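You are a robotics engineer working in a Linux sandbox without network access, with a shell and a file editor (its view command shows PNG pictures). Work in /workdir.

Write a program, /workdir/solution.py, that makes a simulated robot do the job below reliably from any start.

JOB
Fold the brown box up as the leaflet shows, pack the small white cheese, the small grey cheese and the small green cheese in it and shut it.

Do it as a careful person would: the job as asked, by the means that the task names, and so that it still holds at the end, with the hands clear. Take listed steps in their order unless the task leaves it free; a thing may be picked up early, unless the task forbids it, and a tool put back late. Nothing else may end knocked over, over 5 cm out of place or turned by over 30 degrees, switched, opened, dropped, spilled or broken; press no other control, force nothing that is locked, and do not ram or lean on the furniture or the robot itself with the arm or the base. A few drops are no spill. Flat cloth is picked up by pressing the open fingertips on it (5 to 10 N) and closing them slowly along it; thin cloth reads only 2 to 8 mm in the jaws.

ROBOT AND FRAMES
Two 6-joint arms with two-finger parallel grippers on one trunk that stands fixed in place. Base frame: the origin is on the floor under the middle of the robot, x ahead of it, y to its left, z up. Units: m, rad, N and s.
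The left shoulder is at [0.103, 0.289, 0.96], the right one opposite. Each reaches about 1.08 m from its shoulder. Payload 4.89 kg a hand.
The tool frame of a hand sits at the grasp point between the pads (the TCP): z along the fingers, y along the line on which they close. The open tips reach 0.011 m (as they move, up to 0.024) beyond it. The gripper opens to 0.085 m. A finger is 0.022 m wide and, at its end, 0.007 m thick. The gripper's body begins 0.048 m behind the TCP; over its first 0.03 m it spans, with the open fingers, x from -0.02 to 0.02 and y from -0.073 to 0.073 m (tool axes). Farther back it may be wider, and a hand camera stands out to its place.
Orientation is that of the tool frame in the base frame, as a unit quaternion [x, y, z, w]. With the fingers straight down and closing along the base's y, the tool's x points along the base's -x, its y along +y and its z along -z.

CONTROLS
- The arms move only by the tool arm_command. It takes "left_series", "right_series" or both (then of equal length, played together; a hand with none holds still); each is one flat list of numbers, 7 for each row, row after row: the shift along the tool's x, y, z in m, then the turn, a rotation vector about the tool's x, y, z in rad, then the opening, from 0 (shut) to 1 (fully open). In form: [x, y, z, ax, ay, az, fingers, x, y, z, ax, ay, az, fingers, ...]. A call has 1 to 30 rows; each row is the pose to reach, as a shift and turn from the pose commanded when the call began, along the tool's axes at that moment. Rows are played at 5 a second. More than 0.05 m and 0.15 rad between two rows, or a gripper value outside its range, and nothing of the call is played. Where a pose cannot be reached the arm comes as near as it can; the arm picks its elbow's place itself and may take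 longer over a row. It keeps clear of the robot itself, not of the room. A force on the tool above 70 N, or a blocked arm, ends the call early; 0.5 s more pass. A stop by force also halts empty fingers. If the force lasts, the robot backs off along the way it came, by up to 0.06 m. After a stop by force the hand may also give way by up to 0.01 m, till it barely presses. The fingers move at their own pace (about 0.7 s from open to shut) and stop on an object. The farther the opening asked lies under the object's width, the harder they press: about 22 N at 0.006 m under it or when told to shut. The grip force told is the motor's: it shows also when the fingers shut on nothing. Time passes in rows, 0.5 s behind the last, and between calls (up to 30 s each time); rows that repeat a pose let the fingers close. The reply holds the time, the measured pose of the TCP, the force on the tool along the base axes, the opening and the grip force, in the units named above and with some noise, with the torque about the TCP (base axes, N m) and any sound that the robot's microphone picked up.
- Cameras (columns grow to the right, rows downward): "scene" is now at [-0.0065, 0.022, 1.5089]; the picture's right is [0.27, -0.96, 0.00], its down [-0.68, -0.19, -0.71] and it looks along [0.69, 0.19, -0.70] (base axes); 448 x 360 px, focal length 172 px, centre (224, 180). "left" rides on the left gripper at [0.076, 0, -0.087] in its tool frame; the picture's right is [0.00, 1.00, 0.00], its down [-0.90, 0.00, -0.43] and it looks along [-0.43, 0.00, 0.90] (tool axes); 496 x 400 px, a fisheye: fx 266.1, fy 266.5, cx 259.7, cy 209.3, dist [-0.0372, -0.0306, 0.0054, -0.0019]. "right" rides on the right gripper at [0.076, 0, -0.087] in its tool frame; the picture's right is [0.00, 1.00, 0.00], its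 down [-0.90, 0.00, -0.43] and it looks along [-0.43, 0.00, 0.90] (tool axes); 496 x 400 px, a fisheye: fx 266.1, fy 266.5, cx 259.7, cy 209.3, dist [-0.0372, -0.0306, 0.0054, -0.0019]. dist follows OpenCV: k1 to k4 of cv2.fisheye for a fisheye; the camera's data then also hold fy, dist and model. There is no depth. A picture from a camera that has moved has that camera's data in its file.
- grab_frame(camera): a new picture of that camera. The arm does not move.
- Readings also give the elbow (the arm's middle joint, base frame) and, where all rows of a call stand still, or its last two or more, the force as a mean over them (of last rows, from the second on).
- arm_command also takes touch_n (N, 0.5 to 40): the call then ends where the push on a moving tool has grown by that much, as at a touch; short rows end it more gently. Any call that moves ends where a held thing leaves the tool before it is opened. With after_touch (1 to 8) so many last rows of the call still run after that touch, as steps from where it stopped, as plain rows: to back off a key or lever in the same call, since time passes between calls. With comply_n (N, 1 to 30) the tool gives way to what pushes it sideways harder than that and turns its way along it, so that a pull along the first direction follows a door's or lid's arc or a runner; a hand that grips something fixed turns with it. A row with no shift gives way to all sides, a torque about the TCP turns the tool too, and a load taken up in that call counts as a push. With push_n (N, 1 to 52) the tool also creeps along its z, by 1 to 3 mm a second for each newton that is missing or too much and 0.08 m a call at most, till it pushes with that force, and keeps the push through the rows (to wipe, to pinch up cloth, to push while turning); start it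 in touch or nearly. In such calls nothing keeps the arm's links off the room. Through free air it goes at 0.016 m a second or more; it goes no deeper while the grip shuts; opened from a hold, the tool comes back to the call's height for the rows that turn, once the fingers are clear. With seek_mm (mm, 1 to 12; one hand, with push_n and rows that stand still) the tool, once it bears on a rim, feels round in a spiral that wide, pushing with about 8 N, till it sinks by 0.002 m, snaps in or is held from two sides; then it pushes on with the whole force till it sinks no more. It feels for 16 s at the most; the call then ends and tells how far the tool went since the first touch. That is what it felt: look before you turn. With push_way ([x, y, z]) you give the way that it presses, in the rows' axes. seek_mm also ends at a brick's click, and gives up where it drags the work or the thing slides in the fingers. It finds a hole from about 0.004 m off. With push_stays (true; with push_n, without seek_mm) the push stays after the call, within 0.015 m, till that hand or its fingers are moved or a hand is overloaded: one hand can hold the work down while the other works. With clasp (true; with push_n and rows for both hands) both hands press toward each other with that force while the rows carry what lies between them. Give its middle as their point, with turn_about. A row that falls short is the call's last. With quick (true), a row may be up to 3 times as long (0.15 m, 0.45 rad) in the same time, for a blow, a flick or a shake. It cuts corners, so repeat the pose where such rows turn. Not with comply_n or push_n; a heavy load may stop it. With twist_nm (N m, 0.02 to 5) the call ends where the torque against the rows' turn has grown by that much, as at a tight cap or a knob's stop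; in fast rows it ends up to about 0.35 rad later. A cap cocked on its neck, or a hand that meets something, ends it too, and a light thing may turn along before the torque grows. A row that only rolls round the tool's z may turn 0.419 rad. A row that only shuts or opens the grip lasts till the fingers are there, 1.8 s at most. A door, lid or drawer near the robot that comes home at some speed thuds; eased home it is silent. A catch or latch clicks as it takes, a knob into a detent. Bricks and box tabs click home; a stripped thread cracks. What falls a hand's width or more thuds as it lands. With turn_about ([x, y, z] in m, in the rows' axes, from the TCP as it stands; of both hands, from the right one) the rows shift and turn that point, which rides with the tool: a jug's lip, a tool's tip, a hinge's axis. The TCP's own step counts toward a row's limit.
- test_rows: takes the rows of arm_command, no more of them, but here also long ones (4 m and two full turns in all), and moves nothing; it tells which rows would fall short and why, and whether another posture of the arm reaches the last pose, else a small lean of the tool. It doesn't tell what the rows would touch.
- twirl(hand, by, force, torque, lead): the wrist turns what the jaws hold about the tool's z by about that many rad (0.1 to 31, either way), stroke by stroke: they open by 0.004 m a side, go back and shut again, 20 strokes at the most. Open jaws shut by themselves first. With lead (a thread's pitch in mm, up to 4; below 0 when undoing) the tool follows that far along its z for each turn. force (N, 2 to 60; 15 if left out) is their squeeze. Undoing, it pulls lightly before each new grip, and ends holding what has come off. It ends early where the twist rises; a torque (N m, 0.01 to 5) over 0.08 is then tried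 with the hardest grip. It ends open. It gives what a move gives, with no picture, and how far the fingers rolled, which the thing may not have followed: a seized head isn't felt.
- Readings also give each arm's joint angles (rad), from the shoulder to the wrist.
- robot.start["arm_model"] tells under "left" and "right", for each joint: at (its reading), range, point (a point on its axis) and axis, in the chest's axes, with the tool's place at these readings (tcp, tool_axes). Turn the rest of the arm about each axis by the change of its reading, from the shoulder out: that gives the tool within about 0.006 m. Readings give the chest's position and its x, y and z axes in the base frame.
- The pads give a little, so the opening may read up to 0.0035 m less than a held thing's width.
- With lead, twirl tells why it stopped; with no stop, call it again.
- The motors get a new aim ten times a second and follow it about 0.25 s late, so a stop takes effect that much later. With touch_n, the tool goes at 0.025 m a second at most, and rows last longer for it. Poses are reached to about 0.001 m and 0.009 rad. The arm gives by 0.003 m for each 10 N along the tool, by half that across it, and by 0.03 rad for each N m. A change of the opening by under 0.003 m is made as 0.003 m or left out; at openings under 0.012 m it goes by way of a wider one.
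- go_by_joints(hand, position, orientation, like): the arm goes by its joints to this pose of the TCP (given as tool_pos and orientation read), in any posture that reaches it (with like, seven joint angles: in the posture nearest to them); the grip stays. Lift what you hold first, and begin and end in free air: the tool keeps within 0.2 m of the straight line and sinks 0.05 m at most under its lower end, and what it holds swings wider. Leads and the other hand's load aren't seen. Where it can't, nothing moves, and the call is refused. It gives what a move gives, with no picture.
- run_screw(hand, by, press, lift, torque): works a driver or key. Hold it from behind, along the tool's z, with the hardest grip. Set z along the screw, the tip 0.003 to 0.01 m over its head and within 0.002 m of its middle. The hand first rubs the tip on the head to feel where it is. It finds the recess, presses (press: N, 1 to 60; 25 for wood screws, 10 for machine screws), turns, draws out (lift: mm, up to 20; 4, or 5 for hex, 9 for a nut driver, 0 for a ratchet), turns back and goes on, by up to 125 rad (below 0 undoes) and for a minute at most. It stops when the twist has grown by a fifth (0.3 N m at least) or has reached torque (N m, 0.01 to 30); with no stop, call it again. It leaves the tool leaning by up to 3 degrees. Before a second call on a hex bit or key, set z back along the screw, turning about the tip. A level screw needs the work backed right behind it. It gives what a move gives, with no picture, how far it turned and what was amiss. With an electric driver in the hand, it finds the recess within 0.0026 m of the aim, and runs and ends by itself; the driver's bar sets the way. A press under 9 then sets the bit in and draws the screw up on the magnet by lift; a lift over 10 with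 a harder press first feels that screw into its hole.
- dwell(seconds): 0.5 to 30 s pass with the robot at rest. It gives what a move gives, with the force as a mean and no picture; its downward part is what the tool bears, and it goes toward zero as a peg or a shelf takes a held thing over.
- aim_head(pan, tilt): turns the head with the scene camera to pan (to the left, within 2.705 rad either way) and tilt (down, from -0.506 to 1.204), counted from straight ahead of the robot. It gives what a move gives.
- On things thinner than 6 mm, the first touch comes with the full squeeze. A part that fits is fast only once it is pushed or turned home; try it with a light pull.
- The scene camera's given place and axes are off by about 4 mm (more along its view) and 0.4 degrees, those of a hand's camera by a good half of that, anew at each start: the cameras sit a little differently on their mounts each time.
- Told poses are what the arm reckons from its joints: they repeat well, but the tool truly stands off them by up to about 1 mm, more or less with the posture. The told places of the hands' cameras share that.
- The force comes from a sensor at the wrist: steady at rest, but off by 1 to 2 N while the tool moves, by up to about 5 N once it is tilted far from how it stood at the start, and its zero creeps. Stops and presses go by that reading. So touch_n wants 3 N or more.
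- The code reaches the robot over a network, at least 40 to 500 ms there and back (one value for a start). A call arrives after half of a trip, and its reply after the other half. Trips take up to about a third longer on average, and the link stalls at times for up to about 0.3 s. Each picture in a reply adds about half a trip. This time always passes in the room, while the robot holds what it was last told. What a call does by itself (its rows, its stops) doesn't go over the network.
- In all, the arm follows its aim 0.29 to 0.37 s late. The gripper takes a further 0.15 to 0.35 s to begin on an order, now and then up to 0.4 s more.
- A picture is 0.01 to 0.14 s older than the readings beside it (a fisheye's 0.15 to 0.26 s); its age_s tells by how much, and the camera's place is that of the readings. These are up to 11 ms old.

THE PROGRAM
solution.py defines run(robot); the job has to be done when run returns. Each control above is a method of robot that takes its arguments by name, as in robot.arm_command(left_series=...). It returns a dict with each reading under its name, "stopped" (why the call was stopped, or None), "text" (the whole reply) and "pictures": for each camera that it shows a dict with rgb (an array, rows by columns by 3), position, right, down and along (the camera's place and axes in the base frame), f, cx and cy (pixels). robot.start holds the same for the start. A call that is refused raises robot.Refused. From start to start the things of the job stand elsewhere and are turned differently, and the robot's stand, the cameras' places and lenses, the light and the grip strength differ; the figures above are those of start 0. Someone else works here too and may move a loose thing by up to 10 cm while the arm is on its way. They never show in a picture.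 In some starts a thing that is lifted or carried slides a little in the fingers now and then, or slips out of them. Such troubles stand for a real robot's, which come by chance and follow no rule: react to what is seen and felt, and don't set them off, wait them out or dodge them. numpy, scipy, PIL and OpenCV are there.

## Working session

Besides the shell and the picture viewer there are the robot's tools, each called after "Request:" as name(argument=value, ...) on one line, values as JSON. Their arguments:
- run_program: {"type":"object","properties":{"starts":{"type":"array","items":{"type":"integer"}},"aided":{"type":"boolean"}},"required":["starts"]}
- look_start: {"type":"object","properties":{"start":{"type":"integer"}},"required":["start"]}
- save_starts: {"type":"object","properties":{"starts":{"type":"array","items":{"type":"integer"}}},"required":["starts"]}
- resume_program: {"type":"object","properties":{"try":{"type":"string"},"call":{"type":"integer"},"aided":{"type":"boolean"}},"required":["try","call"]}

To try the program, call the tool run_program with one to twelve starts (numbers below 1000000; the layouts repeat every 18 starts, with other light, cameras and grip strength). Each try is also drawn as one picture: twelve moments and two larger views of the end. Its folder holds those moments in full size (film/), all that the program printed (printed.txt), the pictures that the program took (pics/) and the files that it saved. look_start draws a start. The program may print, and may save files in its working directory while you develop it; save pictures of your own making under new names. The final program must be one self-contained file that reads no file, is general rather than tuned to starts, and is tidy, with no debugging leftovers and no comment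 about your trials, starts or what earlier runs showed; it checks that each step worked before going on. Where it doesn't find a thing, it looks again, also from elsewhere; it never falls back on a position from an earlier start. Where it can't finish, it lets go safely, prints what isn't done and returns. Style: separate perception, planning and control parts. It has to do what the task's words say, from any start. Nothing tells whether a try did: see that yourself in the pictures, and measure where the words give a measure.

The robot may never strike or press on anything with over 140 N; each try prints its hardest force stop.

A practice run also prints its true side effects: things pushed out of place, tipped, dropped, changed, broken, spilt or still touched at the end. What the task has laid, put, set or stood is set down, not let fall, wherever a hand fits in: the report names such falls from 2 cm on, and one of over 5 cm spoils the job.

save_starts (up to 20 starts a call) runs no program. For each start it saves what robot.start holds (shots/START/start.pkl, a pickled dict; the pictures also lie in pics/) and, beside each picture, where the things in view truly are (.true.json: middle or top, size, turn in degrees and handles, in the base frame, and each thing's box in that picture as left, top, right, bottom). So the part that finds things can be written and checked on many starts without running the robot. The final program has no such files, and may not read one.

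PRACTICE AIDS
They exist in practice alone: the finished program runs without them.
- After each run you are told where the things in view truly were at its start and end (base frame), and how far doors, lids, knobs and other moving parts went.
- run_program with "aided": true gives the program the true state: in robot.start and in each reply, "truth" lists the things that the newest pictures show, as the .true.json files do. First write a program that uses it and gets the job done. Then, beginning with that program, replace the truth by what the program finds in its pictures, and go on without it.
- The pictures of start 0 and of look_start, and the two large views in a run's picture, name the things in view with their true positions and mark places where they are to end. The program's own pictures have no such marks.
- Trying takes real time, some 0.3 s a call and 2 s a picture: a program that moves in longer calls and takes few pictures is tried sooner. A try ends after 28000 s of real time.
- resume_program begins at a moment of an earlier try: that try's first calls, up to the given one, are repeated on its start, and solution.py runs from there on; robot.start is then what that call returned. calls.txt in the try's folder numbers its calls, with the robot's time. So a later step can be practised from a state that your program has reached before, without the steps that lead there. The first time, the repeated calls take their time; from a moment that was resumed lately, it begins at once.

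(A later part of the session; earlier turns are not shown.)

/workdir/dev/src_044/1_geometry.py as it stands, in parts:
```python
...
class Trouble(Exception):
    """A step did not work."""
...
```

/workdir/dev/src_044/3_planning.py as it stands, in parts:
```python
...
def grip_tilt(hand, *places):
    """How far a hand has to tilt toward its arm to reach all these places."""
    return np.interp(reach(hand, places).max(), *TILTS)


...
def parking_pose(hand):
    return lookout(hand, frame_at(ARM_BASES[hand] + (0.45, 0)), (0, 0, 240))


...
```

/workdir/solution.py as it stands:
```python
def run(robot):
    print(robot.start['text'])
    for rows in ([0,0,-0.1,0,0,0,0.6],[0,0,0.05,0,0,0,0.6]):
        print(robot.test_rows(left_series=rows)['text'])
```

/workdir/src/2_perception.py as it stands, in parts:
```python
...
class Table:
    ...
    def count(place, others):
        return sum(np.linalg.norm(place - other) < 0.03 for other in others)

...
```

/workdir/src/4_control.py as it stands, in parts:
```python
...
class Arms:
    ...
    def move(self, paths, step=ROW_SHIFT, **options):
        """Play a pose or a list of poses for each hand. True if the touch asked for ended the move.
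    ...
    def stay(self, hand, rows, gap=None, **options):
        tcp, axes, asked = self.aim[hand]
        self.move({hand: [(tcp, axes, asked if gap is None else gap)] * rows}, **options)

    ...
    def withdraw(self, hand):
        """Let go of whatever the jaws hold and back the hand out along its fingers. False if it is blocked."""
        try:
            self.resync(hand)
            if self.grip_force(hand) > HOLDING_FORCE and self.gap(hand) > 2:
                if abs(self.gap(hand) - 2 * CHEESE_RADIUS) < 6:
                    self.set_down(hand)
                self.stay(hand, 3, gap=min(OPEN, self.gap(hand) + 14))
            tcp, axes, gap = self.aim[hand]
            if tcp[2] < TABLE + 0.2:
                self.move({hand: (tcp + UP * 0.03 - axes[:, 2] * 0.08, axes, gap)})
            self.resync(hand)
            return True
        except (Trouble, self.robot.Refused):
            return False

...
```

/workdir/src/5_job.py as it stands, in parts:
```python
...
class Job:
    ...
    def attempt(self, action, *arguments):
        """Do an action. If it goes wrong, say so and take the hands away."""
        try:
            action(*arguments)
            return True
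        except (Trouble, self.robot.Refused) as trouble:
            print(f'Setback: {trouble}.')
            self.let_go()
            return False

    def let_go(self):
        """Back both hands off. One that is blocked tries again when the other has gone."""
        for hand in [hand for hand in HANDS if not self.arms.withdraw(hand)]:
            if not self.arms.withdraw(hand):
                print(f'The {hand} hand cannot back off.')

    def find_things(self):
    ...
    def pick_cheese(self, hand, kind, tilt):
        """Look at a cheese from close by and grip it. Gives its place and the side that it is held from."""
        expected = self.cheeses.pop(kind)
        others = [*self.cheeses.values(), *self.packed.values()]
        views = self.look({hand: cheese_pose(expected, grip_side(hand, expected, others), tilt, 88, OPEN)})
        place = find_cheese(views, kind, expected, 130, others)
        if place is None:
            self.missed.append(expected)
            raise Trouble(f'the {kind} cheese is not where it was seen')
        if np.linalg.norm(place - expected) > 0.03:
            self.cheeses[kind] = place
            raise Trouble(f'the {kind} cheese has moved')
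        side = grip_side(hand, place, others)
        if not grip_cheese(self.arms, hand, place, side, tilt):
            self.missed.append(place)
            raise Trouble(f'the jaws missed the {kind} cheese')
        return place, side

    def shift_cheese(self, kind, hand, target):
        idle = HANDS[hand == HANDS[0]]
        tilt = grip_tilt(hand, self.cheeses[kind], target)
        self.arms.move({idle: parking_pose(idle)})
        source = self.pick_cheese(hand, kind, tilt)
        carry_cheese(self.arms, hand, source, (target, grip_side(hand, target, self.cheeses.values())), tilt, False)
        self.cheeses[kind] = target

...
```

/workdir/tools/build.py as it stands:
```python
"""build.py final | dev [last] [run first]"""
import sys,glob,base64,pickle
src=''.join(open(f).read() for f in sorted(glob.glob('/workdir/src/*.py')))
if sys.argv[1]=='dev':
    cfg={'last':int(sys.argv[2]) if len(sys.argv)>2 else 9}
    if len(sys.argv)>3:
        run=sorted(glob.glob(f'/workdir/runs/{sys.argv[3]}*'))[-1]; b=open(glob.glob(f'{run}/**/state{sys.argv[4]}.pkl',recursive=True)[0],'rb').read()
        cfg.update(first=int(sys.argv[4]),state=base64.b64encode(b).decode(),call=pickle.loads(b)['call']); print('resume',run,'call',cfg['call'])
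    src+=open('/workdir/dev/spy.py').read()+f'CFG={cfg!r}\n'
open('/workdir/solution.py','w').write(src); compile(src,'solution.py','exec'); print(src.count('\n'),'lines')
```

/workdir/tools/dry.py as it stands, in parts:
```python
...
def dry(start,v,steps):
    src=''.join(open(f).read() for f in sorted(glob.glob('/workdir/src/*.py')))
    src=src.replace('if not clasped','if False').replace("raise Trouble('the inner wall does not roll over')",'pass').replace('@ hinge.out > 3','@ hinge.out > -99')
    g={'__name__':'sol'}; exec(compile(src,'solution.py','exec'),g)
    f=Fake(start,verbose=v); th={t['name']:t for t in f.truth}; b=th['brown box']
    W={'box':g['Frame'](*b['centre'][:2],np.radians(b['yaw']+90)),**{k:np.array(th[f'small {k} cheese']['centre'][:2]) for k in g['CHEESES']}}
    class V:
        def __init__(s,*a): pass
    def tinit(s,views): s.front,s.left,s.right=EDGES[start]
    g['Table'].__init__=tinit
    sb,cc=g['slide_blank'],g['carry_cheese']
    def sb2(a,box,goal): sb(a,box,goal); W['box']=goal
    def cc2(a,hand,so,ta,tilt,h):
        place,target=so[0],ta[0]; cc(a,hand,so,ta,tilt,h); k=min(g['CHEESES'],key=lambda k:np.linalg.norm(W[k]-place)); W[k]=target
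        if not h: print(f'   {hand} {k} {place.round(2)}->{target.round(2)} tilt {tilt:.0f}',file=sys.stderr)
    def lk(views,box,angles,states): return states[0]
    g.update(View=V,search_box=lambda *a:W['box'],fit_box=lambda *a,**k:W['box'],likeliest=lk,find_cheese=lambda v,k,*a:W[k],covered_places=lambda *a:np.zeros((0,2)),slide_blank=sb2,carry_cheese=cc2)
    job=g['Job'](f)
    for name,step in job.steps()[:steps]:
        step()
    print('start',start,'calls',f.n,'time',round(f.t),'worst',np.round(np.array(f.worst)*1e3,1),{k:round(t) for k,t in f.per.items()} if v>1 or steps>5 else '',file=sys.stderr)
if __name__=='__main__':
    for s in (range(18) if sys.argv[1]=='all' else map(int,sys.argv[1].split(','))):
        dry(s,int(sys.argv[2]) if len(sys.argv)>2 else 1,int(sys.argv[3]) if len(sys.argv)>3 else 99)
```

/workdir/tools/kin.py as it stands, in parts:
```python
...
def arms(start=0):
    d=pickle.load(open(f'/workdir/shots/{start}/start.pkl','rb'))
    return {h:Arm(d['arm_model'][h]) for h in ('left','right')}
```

```bash
cd /workdir && grep -l 'cannot back off' runs/*/printed.txt; python3 - <<'E'
def sub(p,*pairs):
    s=open(p).read()
    for a,b in pairs:
        assert s.count(a)==1,a; s=s.replace(a,b)
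    open(p,'w').write(s)
sub('/workdir/src/4_control.py',
('''        """Let go of whatever the jaws hold and back the hand out along its fingers. False if it is blocked."""
''','''        """Let go of whatever the jaws hold; back a low hand out along its fingers, park a high one.

        False if the hand is blocked.
        """
'''),
('''            if tcp[2] < TABLE + 0.2:
                self.move({hand: (tcp + UP * 0.03 - axes[:, 2] * 0.08, axes, gap)})
''','''            backed_out = tcp + UP * 0.03 - axes[:, 2] * 0.08, axes, gap
            self.move({hand: backed_out if tcp[2] < TABLE + 0.2 else parking_pose(hand)})
'''))
sub('/workdir/src/5_job.py',
('''        """Do an action. If it goes wrong, say so and take the hands away."""
''','''        """Do an action. If it goes wrong, say so and take the hands away; the job goes on only with both free."""
'''),
('''            self.let_go()
            return False
''','''            if not self.let_go():
                raise Trouble('a hand cannot back off') from trouble
            return False
'''),
('''        """Back both hands off. One that is blocked tries again when the other has gone."""
        for hand in [hand for hand in HANDS if not self.arms.withdraw(hand)]:
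            if not self.arms.withdraw(hand):
                print(f'The {hand} hand cannot back off.')
''','''        """Back both hands off. One that is blocked tries again when the other has gone. True if both are free."""
        blocked = [hand for hand in HANDS if not self.arms.withdraw(hand)]
        return not [hand for hand in blocked if not self.arms.withdraw(hand)]
'''),
('''        """Look at a cheese from close by and grip it. Gives its place and the side that it is held from."""
        expected = self.cheeses.pop(kind)
''','''        """Look at a cheese from close by and grip it, with the other hand out of the way.

        Gives its place and the side that it is held from.
        """
        idle = HANDS[hand == HANDS[0]]
        self.arms.move({idle: parking_pose(idle)})
        expected = self.cheeses.pop(kind)
'''),
('''        idle = HANDS[hand == HANDS[0]]
        tilt = grip_tilt(hand, self.cheeses[kind], target)
        self.arms.move({idle: parking_pose(idle)})
''','''        tilt = grip_tilt(hand, self.cheeses[kind], target)
'''))
sub('/workdir/tools/dry.py',
("    job=g['Job'](f)\n","""    job=g['Job'](f)
    if os.environ.get('MISS'):
        gc=g['grip_cheese']; cnt=[0]; g['print']=lambda *a:None
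        def grip_cheese(*a):
            cnt[0]+=1; r=gc(*a)
            if cnt[0]%2: a[0].stay(a[1],3,gap=70); return False
            return r
        g['grip_cheese']=grip_cheese
"""),
("{k:round(t) for k,t in f.per.items()} if v>1 or steps>5 else ''","{k:round(t) for k,t in f.per.items()} if v>1 else ''"),
("if not h: print(","if not h and v>1: print("))
E
python3 tools/build.py final; MISS=1 LIM=0.2 timeout 560 python3 tools/dry.py all 1 2>&1 | cut -c1-130 | tail -40
```

```text
runs/047_start55/printed.txt
1361 lines
start 0 calls 357 time 604 worst [ 0.1 21.4 39.3] 
start 1 calls 303 time 531 worst [ 0.1 21.5 39.3] 
start 2 calls 357 time 601 worst [ 0.1 21.5 39.3] 
start 3 calls 357 time 605 worst [ 0.1 21.9 39.3] 
start 4 calls 330 time 566 worst [ 0.1 21.7 39.3] 
start 5 calls 384 time 642 worst [ 0.1 21.5 39.3] 
start 6 calls 330 time 566 worst [ 0.1 21.8 33.8] 
start 7 calls 330 time 564 worst [ 0.1 21.6 39.3] 
start 8 calls 384 time 660 worst [ 0.1 25.2 38.6] 
start 9 calls 330 time 566 worst [ 0.1 21.5 39.3] 
start 10 calls 330 time 569 worst [ 0.1 21.9 39.3] 
start 11 calls 384 time 641 worst [ 0.1 21.9 31.9] 
start 12 calls 357 time 605 worst [ 0.1 21.6 39.3] 
start 13 calls 384 time 637 worst [ 0.1 21.8 39.3] 
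start 14 calls 303 time 528 worst [ 0.1 21.5 39.3] 
start 15 calls 357 time 602 worst [ 0.1 21.9 39.3] 
start 16 calls 357 time 604 worst [ 0.1 21.6 39.3] 
start 17 calls 357 time 602 worst [ 0.1 21.6 39.3] 
```

```bash
cd /workdir && ls && wc -l solution.py
```

```text
dev
mk
pics
runs
shots
solution.py
src
start0
tools
view
1361 solution.py
```

```bash
cd /workdir && cat src/5_job.py
```

```text
# ---------------------------------------------------------------- the job

TRIES = 4
SURVEY_STATIONS = ((0.66, 0.2), (0.80, 0.17), (0.72, 0.36), (0.80, 0.30), (0.70, 0.13))
ALL_ROUND = (TO_LID, TO_FRONT, TO_ROBOT)
LOCKED = {'front wall': 90, 'wall top': 80, 'inner wall': 100, 'near side': 88, 'far side': 88,
          'near front ear': 90, 'far front ear': 90}
SHUT = {'back wall': 88, 'lid': 92, 'flap': 88}


class Job:
    """Keeps what is known of the box and the cheeses, and does each step until it is seen to have worked."""

    def __init__(self, robot):
        self.robot, self.arms = robot, Arms(robot)
        self.mounts = {hand: np.zeros(6) for hand in HANDS}
        self.table = self.box = None
        self.views, self.clutter = [], []
        self.angles, self.cheeses, self.packed, self.missed = {}, {}, {}, []

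    def look(self, poses):
        self.arms.move({hand: [pose] * 4 for hand, pose in poses.items()})
        self.views = [View(hand, self.robot.grab_frame(camera=hand)['pictures'][hand], self.mounts[hand], self.table)
                      for hand in poses]
        return self.views

    def attempt(self, action, *arguments):
        """Do an action. If it goes wrong, say so and take the hands away; the job goes on only with both free."""
        try:
            action(*arguments)
            return True
        except (Trouble, self.robot.Refused) as trouble:
            print(f'Setback: {trouble}.')
            if not self.let_go():
                raise Trouble('a hand cannot back off') from trouble
            return False

    def let_go(self):
        """Back both hands off. One that is blocked tries again when the other has gone. True if both are free."""
        blocked = [hand for hand in HANDS if not self.arms.withdraw(hand)]
        return not [hand for hand in blocked if not self.arms.withdraw(hand)]

    def find_things(self):
        views = self.look(survey_poses(*SURVEY_STATIONS[0]))
        self.table = Table(views)
        for view in views:
            view.table = self.table
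        views = views + self.look(survey_poses(*SURVEY_STATIONS[1]))
        box = search_box(views, frame_at((self.table.front + 0.2, -0.1)), {}, 320, 180)
        self.box = Frame(box.x, box.y, box.heading)
        self.locate_box(cameras=ALL_ROUND)
        self.spot_cheeses(views)
        self.find_cheeses()
        covered = covered_places(views)
        self.clutter = covered[(room(covered, [self.box], SLIDING_AREA) > 10)
                               & apart(covered, self.cheeses.values(), 0.06)]

    def missing_cheeses(self):
        return [kind for kind in CHEESES if kind not in self.cheeses and kind not in self.packed]

    def spot_cheeses(self, views, doubtful=False):
        for kind in self.missing_cheeses():
            place = find_cheese(views, kind, np.array([self.table.front + 0.25, 0]), 600,
                                [*self.cheeses.values(), *self.packed.values()], self.missed, doubtful)
            if place is not None:
                self.cheeses[kind] = place

    def find_cheeses(self):
        """Look from one place after another for each cheese; a doubtful sighting counts only if there is no other."""
        views = []
        for station in SURVEY_STATIONS:
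            if self.missing_cheeses():
                views += self.look(survey_poses(*station))
                self.spot_cheeses(self.views)
        self.spot_cheeses(views, doubtful=True)
        if self.missing_cheeses():
            raise Trouble(f'no {" or ".join(self.missing_cheeses())} cheese is to be seen')

    def locate_box(self, unsure=(), cameras=(TO_ROBOT,)):
        """Fit the box's pose anew, leaving out the panels whose angles are unsure.

        Seen with the cameras on several sides of the hands, the box also corrects the cameras' mounts.
        """
        square = LOCKED if self.angles.get('front wall') == 90 else ()
        panels = [name for name in PANELS if name not in unsure and (name in square or not self.angles.get(name))]
        lid_in_way = self.angles.get('back wall', 0) > 20 and self.angles.get('lid', 0) < 70
        hands = (self.box.front,) if lid_in_way else (self.box.front, self.box.rear)
        for swing in (30, 60, 180, 180):
            views = [view for camera in cameras
                     for view in self.look({hand: inspection_pose(self.box, hand, camera) for hand in hands})]
            box = fit_box(views, self.box, self.angles, panels, calibrate=len(cameras) > 1)
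            if box is not None:
                self.box = box
                return
            self.box = search_box(views, self.box, self.angles, 160, swing)
        raise Trouble('the box is not to be seen')

    def pick_cheese(self, hand, kind, tilt):
        """Look at a cheese from close by and grip it, with the other hand out of the way.

        Gives its place and the side that it is held from.
        """
        idle = HANDS[hand == HANDS[0]]
        self.arms.move({idle: parking_pose(idle)})
        expected = self.cheeses.pop(kind)
        others = [*self.cheeses.values(), *self.packed.values()]
        views = self.look({hand: cheese_pose(expected, grip_side(hand, expected, others), tilt, 88, OPEN)})
        place = find_cheese(views, kind, expected, 130, others)
        if place is None:
            self.missed.append(expected)
            raise Trouble(f'the {kind} cheese is not where it was seen')
        if np.linalg.norm(place - expected) > 0.03:
            self.cheeses[kind] = place
            raise Trouble(f'the {kind} cheese has moved')
        side = grip_side(hand, place, others)
        if not grip_cheese(self.arms, hand, place, side, tilt):
            self.missed.append(place)
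            raise Trouble(f'the jaws missed the {kind} cheese')
        return place, side

    def shift_cheese(self, kind, hand, target):
        tilt = grip_tilt(hand, self.cheeses[kind], target)
        source = self.pick_cheese(hand, kind, tilt)
        carry_cheese(self.arms, hand, source, (target, grip_side(hand, target, self.cheeses.values())), tilt, False)
        self.cheeses[kind] = target

    def make_room(self, goal, within=np.inf):
        """Shift the cheeses out of the blank's way, and to within a reach of the hand that packs."""
        for _ in range(3 * TRIES):
            self.find_cheeses()
            shift = next_shift(self.cheeses, self.box, goal, self.table, self.clutter, within)
            if shift is None:
                return
            self.attempt(self.shift_cheese, *shift)
        raise Trouble('the cheeses cannot be moved out of the way')

    def lay_out(self):
        """Bring the flat blank to the place where it is folded."""
        goal = work_place(self.box, self.table)
        for _ in range(TRIES):
            self.make_room(goal)
            seen = self.box
            self.locate_box()
            if np.linalg.norm(self.box.origin - seen.origin) > 0.02:
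                continue
            if self.attempt(slide_blank, self.arms, self.box, goal):
                self.box = goal
            self.locate_box(cameras=ALL_ROUND)
            if np.linalg.norm(self.box.origin - goal.origin) < 0.01 and abs(self.box.turn_to(goal)) < 0.05:
                return self.make_room(self.box, EASY_REACH)
        raise Trouble('the blank cannot be slid into place')

    def crease_angle(self, name):
        states = sorted(range(0, 101, 5), key=lambda angle: abs(angle - self.angles[name]))
        return likeliest(self.views, self.box, self.angles, [{name: angle} for angle in states])[name]

    def fold(self, action, expected, least, camera=TO_ROBOT):
        """Repeat an action until the creases named in least are seen to stand at those angles or more."""
        for _ in range(TRIES):
            self.attempt(action)
            self.angles.update(expected)
            self.locate_box(expected, (camera,))
            seen = {name: self.crease_angle(name) for name in least}
            if all(seen[name] >= least[name] for name in least):
                return
            self.angles.update(seen)
        raise Trouble(f'the {" or ".join(least)} does not stay folded')

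    def is_flat(self, name):
        return self.angles.get(name, 0) < 30

    def fold_sides(self):
        for side in (FAR, NEAR):
            name = f'{NAMES[side]} side'
            ears = {f'{NAMES[side]} {end} ear': -9 for end in ('front', 'back')}
            self.fold(lambda: raise_side(self.arms, self.box, side, self.is_flat(name)), {name: 82, **ears}, {name: 70})

    def fold_front_ears(self):
        ears = ('near front ear', 'far front ear')
        self.fold(lambda: fold_ears(self.arms, self.box, -1, 81, 150), dict.fromkeys(ears, 84),
                  dict.fromkeys(ears, 55), TO_LID)

    def lock_front(self):
        loose = {name: self.angles.get(name, 0) for name in LOCKED}
        outcomes = [LOCKED, loose] + [
            {**loose, 'front wall': wall, 'wall top': top, 'inner wall': inner}
            for wall, top, inner in ((0, 0, 30), (0, 5, 70), (25, 8, 70), (48, 8, 70), (50, 40, 70), (65, 30, 70))]
        clicks = self.arms.clicks
        for _ in range(TRIES):
            self.attempt(roll_front, self.arms, self.box, self.angles)
            self.angles.update(LOCKED)
            self.locate_box(unsure=LOCKED)
            self.angles.update(likeliest(self.views, self.box, self.angles, outcomes))
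            if self.angles['front wall'] == 90 and self.arms.clicks > clicks:
                return
        raise Trouble('the front wall does not lock')

    def fold_back_ears(self):
        ears = ('near back ear', 'far back ear')
        self.fold(lambda: fold_ears(self.arms, self.box, 1, 89, 164), dict.fromkeys(ears, 93),
                  dict.fromkeys(ears, 55), TO_FRONT)

    def crease_lid(self):
        for side in (FAR, NEAR):
            name = f'{NAMES[side]} wing'
            self.fold(lambda: raise_wing(self.arms, self.box, side, self.is_flat(name)), {name: 86}, {name: 70})
        self.fold(lambda: raise_flap(self.arms, self.box, self.is_flat('flap')), {'flap': 48}, {'flap': 30})

    def fold_back(self):
        self.fold(lambda: raise_back(self.arms, self.box, self.is_flat('back wall')),
                  {'back wall': 47, 'lid': 8}, {'back wall': 30})

    def pack_cheese(self, kind):
        hand = self.box.front
        tilt = grip_tilt(hand, self.cheeses[kind])
        target = box_spot(self.box, self.packed.values())
        carry_cheese(self.arms, hand, self.pick_cheese(hand, kind, tilt), target, tilt, True)

    def pack(self):
        for kind in CHEESES:
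            for _ in range(2 * TRIES):
                self.find_cheeses()
                self.attempt(self.pack_cheese, kind)
                self.locate_box()
                place = find_cheese(self.views, kind, self.box.origin[:2], 80, self.packed.values())
                if place is not None and in_box(place, self.box):
                    self.cheeses.pop(kind, None)
                    self.packed[kind] = place
                    break
            else:
                raise Trouble(f'the {kind} cheese is not in the box')

    def shut(self):
        outcomes = [SHUT, {**SHUT, 'lid': 84}, {**SHUT, 'lid': 75}] + [
            {'back wall': wall, 'lid': lid, 'flap': 50} for wall, lid in ((45, 20), (45, 50), (70, 60))]
        for _ in range(TRIES):
            self.attempt(shut_lid, self.arms, self.box)
            self.angles.update(SHUT)
            self.locate_box(unsure=SHUT)
            self.box = fit_box(self.views, self.box, self.angles, ['base', *LOCKED, *SHUT]) or self.box
            outcome = likeliest(self.views, self.box, self.angles, outcomes)
            if outcome is SHUT:
                return
            self.angles.update(outcome)
        raise Trouble('the lid does not stay shut')

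    def steps(self):
        return (('find the box and the cheeses', self.find_things), ('lay the blank out', self.lay_out),
                ('raise the sides', self.fold_sides), ('fold the front ears in', self.fold_front_ears),
                ('roll and lock the front wall', self.lock_front), ('fold the back ears in', self.fold_back_ears),
                ('crease the wings and the flap', self.crease_lid), ('raise the back wall', self.fold_back),
                ('pack the cheeses', self.pack), ('shut the box', self.shut))


def run(robot):
    job = Job(robot)
    steps = job.steps()
    for index, (_, step) in enumerate(steps):
        try:
            step()
        except Exception as trouble:
            job.let_go()
            print(f'Stopped: {trouble}. Not done:', '; '.join(name for name, _ in steps[index:]))
            return
    print('The box is folded, packed and shut.')
```

```bash
cd /workdir && cp solution.py /tmp/sol_before.py && python3 tools/build.py final && diff solution.py /tmp/sol_before.py && echo same && diff solution.py dev/final_046.py
```

```text
1361 lines
same
807,810c807
<         """Let go of whatever the jaws hold; back a low hand out along its fingers, park a high one.
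< 
<         False if the hand is blocked.
<         """
---
>         """Let go of whatever the jaws hold and back the hand out along its fingers. False if it is blocked."""
818,819c815,816
<             backed_out = tcp + UP * 0.03 - axes[:, 2] * 0.08, axes, gap
<             self.move({hand: backed_out if tcp[2] < TABLE + 0.2 else parking_pose(hand)})
---
>             if tcp[2] < TABLE + 0.2:
>                 self.move({hand: (tcp + UP * 0.03 - axes[:, 2] * 0.08, axes, gap)})
1124c1121
<         """Do an action. If it goes wrong, say so and take the hands away; the job goes on only with both free."""
---
>         """Do an action. If it goes wrong, say so and take the hands away."""
1130,1131c1127
<             if not self.let_go():
<                 raise Trouble('a hand cannot back off') from trouble
---
>             self.let_go()
1135,1137c1131,1134
<         """Back both hands off. One that is blocked tries again when the other has gone. True if both are free."""
<         blocked = [hand for hand in HANDS if not self.arms.withdraw(hand)]
<         return not [hand for hand in blocked if not self.arms.withdraw(hand)]
---
>         """Back both hands off. One that is blocked tries again when the other has gone."""
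>         for hand in [hand for hand in HANDS if not self.arms.withdraw(hand)]:
>             if not self.arms.withdraw(hand):
>                 print(f'The {hand} hand cannot back off.')
1195,1200c1192
<         """Look at a cheese from close by and grip it, with the other hand out of the way.
< 
<         Gives its place and the side that it is held from.
<         """
<         idle = HANDS[hand == HANDS[0]]
<         self.arms.move({idle: parking_pose(idle)})
---
>         """Look at a cheese from close by and grip it. Gives its place and the side that it is held from."""
1217a1210
>         idle = HANDS[hand == HANDS[0]]
1218a1212
>         self.arms.move({idle: parking_pose(idle)})
```

```bash
cd /workdir && ls src && cat src/3_*.py
```

```text
1_geometry.py
2_perception.py
3_planning.py
4_control.py
5_job.py
# ---------------------------------------------------------------- planning

EASY_REACH, FAIR_REACH, FULL_REACH = 0.945, 1.04, 1.06
TILTS = (EASY_REACH, 0.98, 1.003, 1.022, 1.036, 1.048, FULL_REACH), (12, 20, 25, 30, 34, 38, 42)
SLIDING_AREA, FOLDING_AREA = ((-145, -225), (145, 360)), ((-175, -225), (175, 470))
BOX_SPOTS = (((-38, -10), TO_ROBOT), ((38, -10), TO_ROBOT), ((0, 42), TO_FRONT), ((0, -38), TO_FRONT),
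             ((-48, 14), TO_ROBOT), ((48, 14), TO_ROBOT), ((-48, -12), TO_ROBOT), ((48, -12), TO_ROBOT),
             ((-20, 45), TO_FRONT), ((20, 45), TO_FRONT), ((0, 0), TO_ROBOT))


def reach(hand, places):
    return np.linalg.norm(np.asarray(places)[..., :2] - ARM_BASES[hand], axis=-1)


def work_place(box, table):
    """Where the blank is folded: square to the robot, where both hands reach all of it."""
    x = np.clip(table.front + 0.16, 0.72, 0.75)
    if box.mirrored:
        return Frame(x, min(0.10, table.left - 0.35), np.pi / 2)
    return Frame(x, max(-0.10, table.right + 0.35), -np.pi / 2)


def slide(box, goal):
    """The frames, some 15 mm apart, that the blank passes on its way to the goal."""
    turn = box.turn_to(goal)
    count = int(np.ceil((np.linalg.norm(goal.origin - box.origin) + 0.33 * abs(turn)) / 0.015)) + 1
    return [Frame(*(box.origin + (goal.origin - box.origin) * t)[:2], box.heading + turn * t, box.mirrored)
            for t in np.linspace(0, 1, count + 1)]


def room(places, frames, area):
    """How far (mm) places on the table lie outside an area of each of the frames."""
    spots = np.array([frame.local(raised(places, TABLE))[..., :2] for frame in frames])
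    return np.linalg.norm(spots - np.clip(spots, *area), axis=-1).min(axis=0)


def out_of_way(places, box, goal, margin):
    return np.minimum(room(places, slide(box, goal), SLIDING_AREA),
                      room(places, [goal], FOLDING_AREA)) > CHEESE_RADIUS + margin


def apart(places, others, distance):
    """Which of the places lie farther than a distance from all the others."""
    others = np.reshape(list(others), (-1, 2))
    return (np.linalg.norm(places[:, None] - others, axis=-1) > distance).all(axis=1)


def next_shift(cheeses, box, goal, table, clutter, within):
    """A cheese that is in the way or not within reach of the hand that packs, the hand to shift it, and where to.

    None if all lie as well as they can.
    """
    for kind in sorted(cheeses, key=lambda kind: reach(box.front, cheeses[kind])):
        place = cheeses[kind]
        if out_of_way(place, box, goal, 0) and reach(box.front, place) < within:
            continue
        hand = box.front if reach(box.front, place) < FAIR_REACH else min(HANDS, key=lambda hand: reach(hand, place))
        if reach(hand, place) > FULL_REACH:
            raise Trouble(f'the {kind} cheese is out of reach')
        spots = (mesh(0.8, 0.01) + (table.front, 0)).reshape(-1, 2)
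        spots = spots[table.holds(spots, 50) & (spots[:, 0] < table.front + 0.33)]
        spots = spots[(reach(hand, spots) < FAIR_REACH - 0.02) & (room(spots, [box], SLIDING_AREA) > 35)
                      & apart(spots, (cheeses[other] for other in cheeses if other != kind), 0.095)
                      & apart(spots, clutter, 0.08)]
        if not len(spots):
            raise Trouble(f'there is no free place for the {kind} cheese')
        beyond = np.maximum(reach(box.front, spots) - EASY_REACH + 0.02, 0)
        costs = (np.linalg.norm(spots - place, axis=1) + 0.5 * (beyond > 0) + 3 * beyond
                 + 2 * ~out_of_way(spots, box, goal, 15) + 2 * ~out_of_way(spots, box, goal, 3))
        if np.linalg.norm(spots[costs.argmin()] - place) > 0.015:
            return kind, hand, spots[costs.argmin()]
    return None


def fingers_fit(place, camera, others):
    """Whether open fingers fit round a cheese, clear of the others, with the camera on this side."""
    fingers = place + np.outer((-0.04, 0.04), (-camera[1], camera[0]))
    return apart(fingers, others, (CHEESE_RADIUS + 9) * 1e-3).all()


def grip_side(hand, place, others):
    """The side that the hand leans to at a cheese on the table: toward its arm, or as near to that as fits."""
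    home = np.degrees(np.arctan2(*(ARM_BASES[hand] - place)[::-1]))
    sides = ray(home + np.array([0, 20, -20, 40, -40, 60, -60]))
    return next((side for side in sides if fingers_fit(place, side, others)), sides[0])


def grip_tilt(hand, *places):
    """How far a hand has to tilt toward its arm to reach all these places."""
    return np.interp(reach(hand, places).max(), *TILTS)


def cheese_pose(place, side, tilt, up, gap):
    """Jaws round a cheese, tilted to their camera's side; shut on it, their lowest corner is so far up."""
    frame = frame_at(place)
    side = np.array([*side, 0]) @ frame.axes
    tcp, axes, _ = frame.pose(UP * up + sin(tilt) * (PAD_WIDE * UP - 6 * side), side * sin(tilt) + UP * cos(tilt),
                              side, 2 * CHEESE_RADIUS - 2)
    return tcp, axes, gap


def box_spot(box, packed):
    """A free spot in the box and the side for the hand's camera there."""
    for spot, camera in BOX_SPOTS:
        place, side = box.world((*spot, 0))[:2], (box.axes @ camera)[:2]
        if fingers_fit(place, side, packed) and apart(place[None], packed, 0.057):
            return place, side
    raise Trouble('there is no room left in the box')


def in_box(place, box):
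    return room(place, [box], ((-64, -56), (64, 60))) == 0


def lookout(hand, frame, point, camera=TO_ROBOT, tilt=6):
    """A pose from which the hand's camera looks down, drawn back toward its arm if that is needed."""
    tcp, axes, gap = frame.pose(point, np.array(camera) * sin(tilt) + UP * cos(tilt), camera, OPEN)
    tcp[:2] += (ARM_BASES[hand] - tcp[:2]) * max(0, 1 - 0.84 / reach(hand, tcp))
    return tcp, axes, gap


def survey_poses(x, y):
    return {hand: lookout(hand, frame_at((x, way * y)), (0, 0, 240), tilt=12) for hand, way in zip(HANDS, (1, -1))}


def parking_pose(hand):
    return lookout(hand, frame_at(ARM_BASES[hand] + (0.45, 0)), (0, 0, 240))


def inspection_pose(box, hand, camera):
    return lookout(hand, box, 20 * np.array(camera) + (0, -120 if hand == box.front else 200, 215), camera)


def clasp_pose(box, hand, out, up):
    """Open jaws set across one end of the flat blank, so far out from its edge."""
    end, edge = (-1, FRONT_END) if hand == box.front else (1, LID_END)
    return box.pose((0, edge + end * out, up), lean(0, 4 * end), (0, -end, 0), OPEN, at=(PAD_WIDE, 0))


class Hinge:
    """A crease seen from its end: 'out' runs along the flat panel to its free edge, 'up' from the table."""

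    def __init__(self, box, root, out, length, camera=TO_ROBOT):
        self.box, self.root, self.out = box, np.array(root, float), np.array(out, float)
        self.length, self.camera = length, camera
        self.leading = -self.out @ tool_axes(-UP, camera)[:, :2] * [PAD_WIDE, PAD_THICK]

    def pose(self, out, up, tilt=0.0):
        """Shut fingers with their leading lower edge at (out, up), the hand tilted outward."""
        return self.box.pose(self.root + self.out * out + UP * up, self.out * sin(tilt) + UP * cos(tilt),
                             self.camera, at=self.leading)

    def spot(self, tip):
        """(out, up) of the leading lower edge of upright shut fingers with their tips at this point."""
        offset = self.box.local(tip) - self.root
        return offset @ self.out - abs(self.leading).sum(), offset[2]

    def shifted(self, out, up):
        return Hinge(self.box, self.root + self.out * out + UP * up, self.out, self.length, self.camera)


def pad_spot(length, angle, tilt, lever, squeeze, lap):
    """(out, up) of a tilted pad's lower edge that carries a panel first by its edge, then by its face."""
    under, flush = np.array([0, SKIN]) + SKIN * ray(angle - 90), 90 - tilt
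    if angle < flush:
        return under + (length - squeeze) * ray(angle) - lap * ray(flush)
    return under + np.interp(angle, [flush, flush + 35], [length - lap, lever]) * ray(angle) - squeeze * ray(angle - 90)


def panel_pose(hinge, angle, lever, full_tilt):
    """Shut fingers that have swung a panel up to this angle."""
    tilt = np.interp(angle, [30, 140], [0, full_tilt])
    out, up = pad_spot(hinge.length, angle, tilt, lever, np.interp(angle, [0, 25, 45, 65], [7, 6, 3, 1.5]),
                       np.interp(angle, [45, 75], [4, 8]))
    return hinge.pose(out, max(up, 0), tilt)


def ear_pose(box, side, end, upright, angle, clear=0, lift=0):
    """Shut fingers behind an ear at this angle, on a side that stands at the angle upright."""
    up, inward = np.array([side * cos(upright), 0, sin(upright)]), np.array([-side * sin(upright), 0, cos(upright)])
    out = np.array([0, end, 0])
    along, behind = cos(angle) * out + sin(angle) * inward, sin(angle) * out - cos(angle) * inward
    stand = SKIN + abs(behind[:2]) @ [PAD_WIDE, PAD_THICK] + clear
    X, Y, Z = (side * SIDE_CREASE, end * 79, SKIN) + 10 * up + 37 * along + stand * behind
    return box.pose((X, Y, max(Z, 12) + lift), lean(0, 5 * end))


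def inner_wall_pose(hinge, angle, lever, down=0):
    """Shut fingers behind the inner wall; the narrow wall top next to it gives a little too."""
    out, up = (-3.5, SKIN) + 7 * ray(14) + lever * ray(angle) + SKIN * ray(angle - 90)
    return hinge.pose(out, up - down)


def wall_jaws(hinge, out, up, tilt, gap=OPEN, aside=0, X=40):
    """Jaws across the front wall: the outer pad's lower edge at (out, up), the hand tilted outward and aside."""
    return hinge.box.pose(hinge.root + hinge.out * out + (X, 0, up), lean(aside, -tilt), TO_ROBOT, gap, at=(0, gap / 2))


def front_wall_pose(hinge, angle):
    """Open jaws whose outer finger has swung the front wall up to this angle."""
    tilt = np.interp(angle, [30, 90], [8, 25])
    spot = pad_spot(58, angle, tilt, 46, np.interp(angle, [25, 45, 65, 90], [6, 3, 1.5, 0]),
                    np.interp(angle, [45, 70], [3, 8]))
    return wall_jaws(hinge, *spot, tilt)


def wall_top_pose(hinge, up, out=-3.5, tilt=0):
    """Shut fingers over the top of the rolled wall, leaning away from the jaws that clamp it."""
    return hinge.box.pose(hinge.root + hinge.out * out + (-42, 0, up), lean(-11.5, tilt), TO_LID)


def on_lid(angle, along):
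    """(Y, Z) on the outside of the lid, which points at this angle from the top of the upright back wall."""
    return (BACK_CREASE, 51) + along * ray(angle) + SKIN * ray(angle - 90)


def rear_jaws(box, spot, tilt, back=PAD_THICK):
    """Open jaws in line with the lid's swing, the tip of the leading finger at a spot (Y, Z)."""
    return box.pose((0, *spot), lean(0, tilt), TO_ROBOT, OPEN, at=(0, OPEN / 2 + back))


def lid_pusher(box, radius, angle):
    """The rear jaws behind the open lid, at this radius and angle from the back wall's foot."""
    return rear_jaws(box, (BACK_CREASE, 0) + radius * ray(angle), np.interp(angle, [50, 90], [45, 35]))


def lid_straddle(box, angle, slack=1):
    """The rear jaws astride the back corner: one finger presses the lid, the other backs the wall."""
    tilt = np.interp(angle, [150, 180], [35, 22])
    Y = BACK_CREASE + SKIN + slack - OPEN * cos(tilt)
    return rear_jaws(box, on_lid(angle, (BACK_CREASE - Y + SKIN * sin(angle)) / -cos(angle)), tilt, 0)


def front_jaws(box, Y, Z, tilt=33):
    """Open jaws side by side across the box, their leading lower edge at (Y, Z)."""
    return box.pose((0, Y, Z), lean(0, -tilt), TO_FRONT, OPEN, at=(-PAD_WIDE, 0))


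def flap_guide(box, lid, flap, tilt, press):
    """The front jaws on the outside of the flap, with the lid and the flap at these angles."""
    spot = (BACK_CREASE, 51) + 152 * ray(lid) + 24 * ray(lid + flap) + (SKIN - press) * ray(lid + flap - 90)
    return front_jaws(box, *spot, tilt)
```

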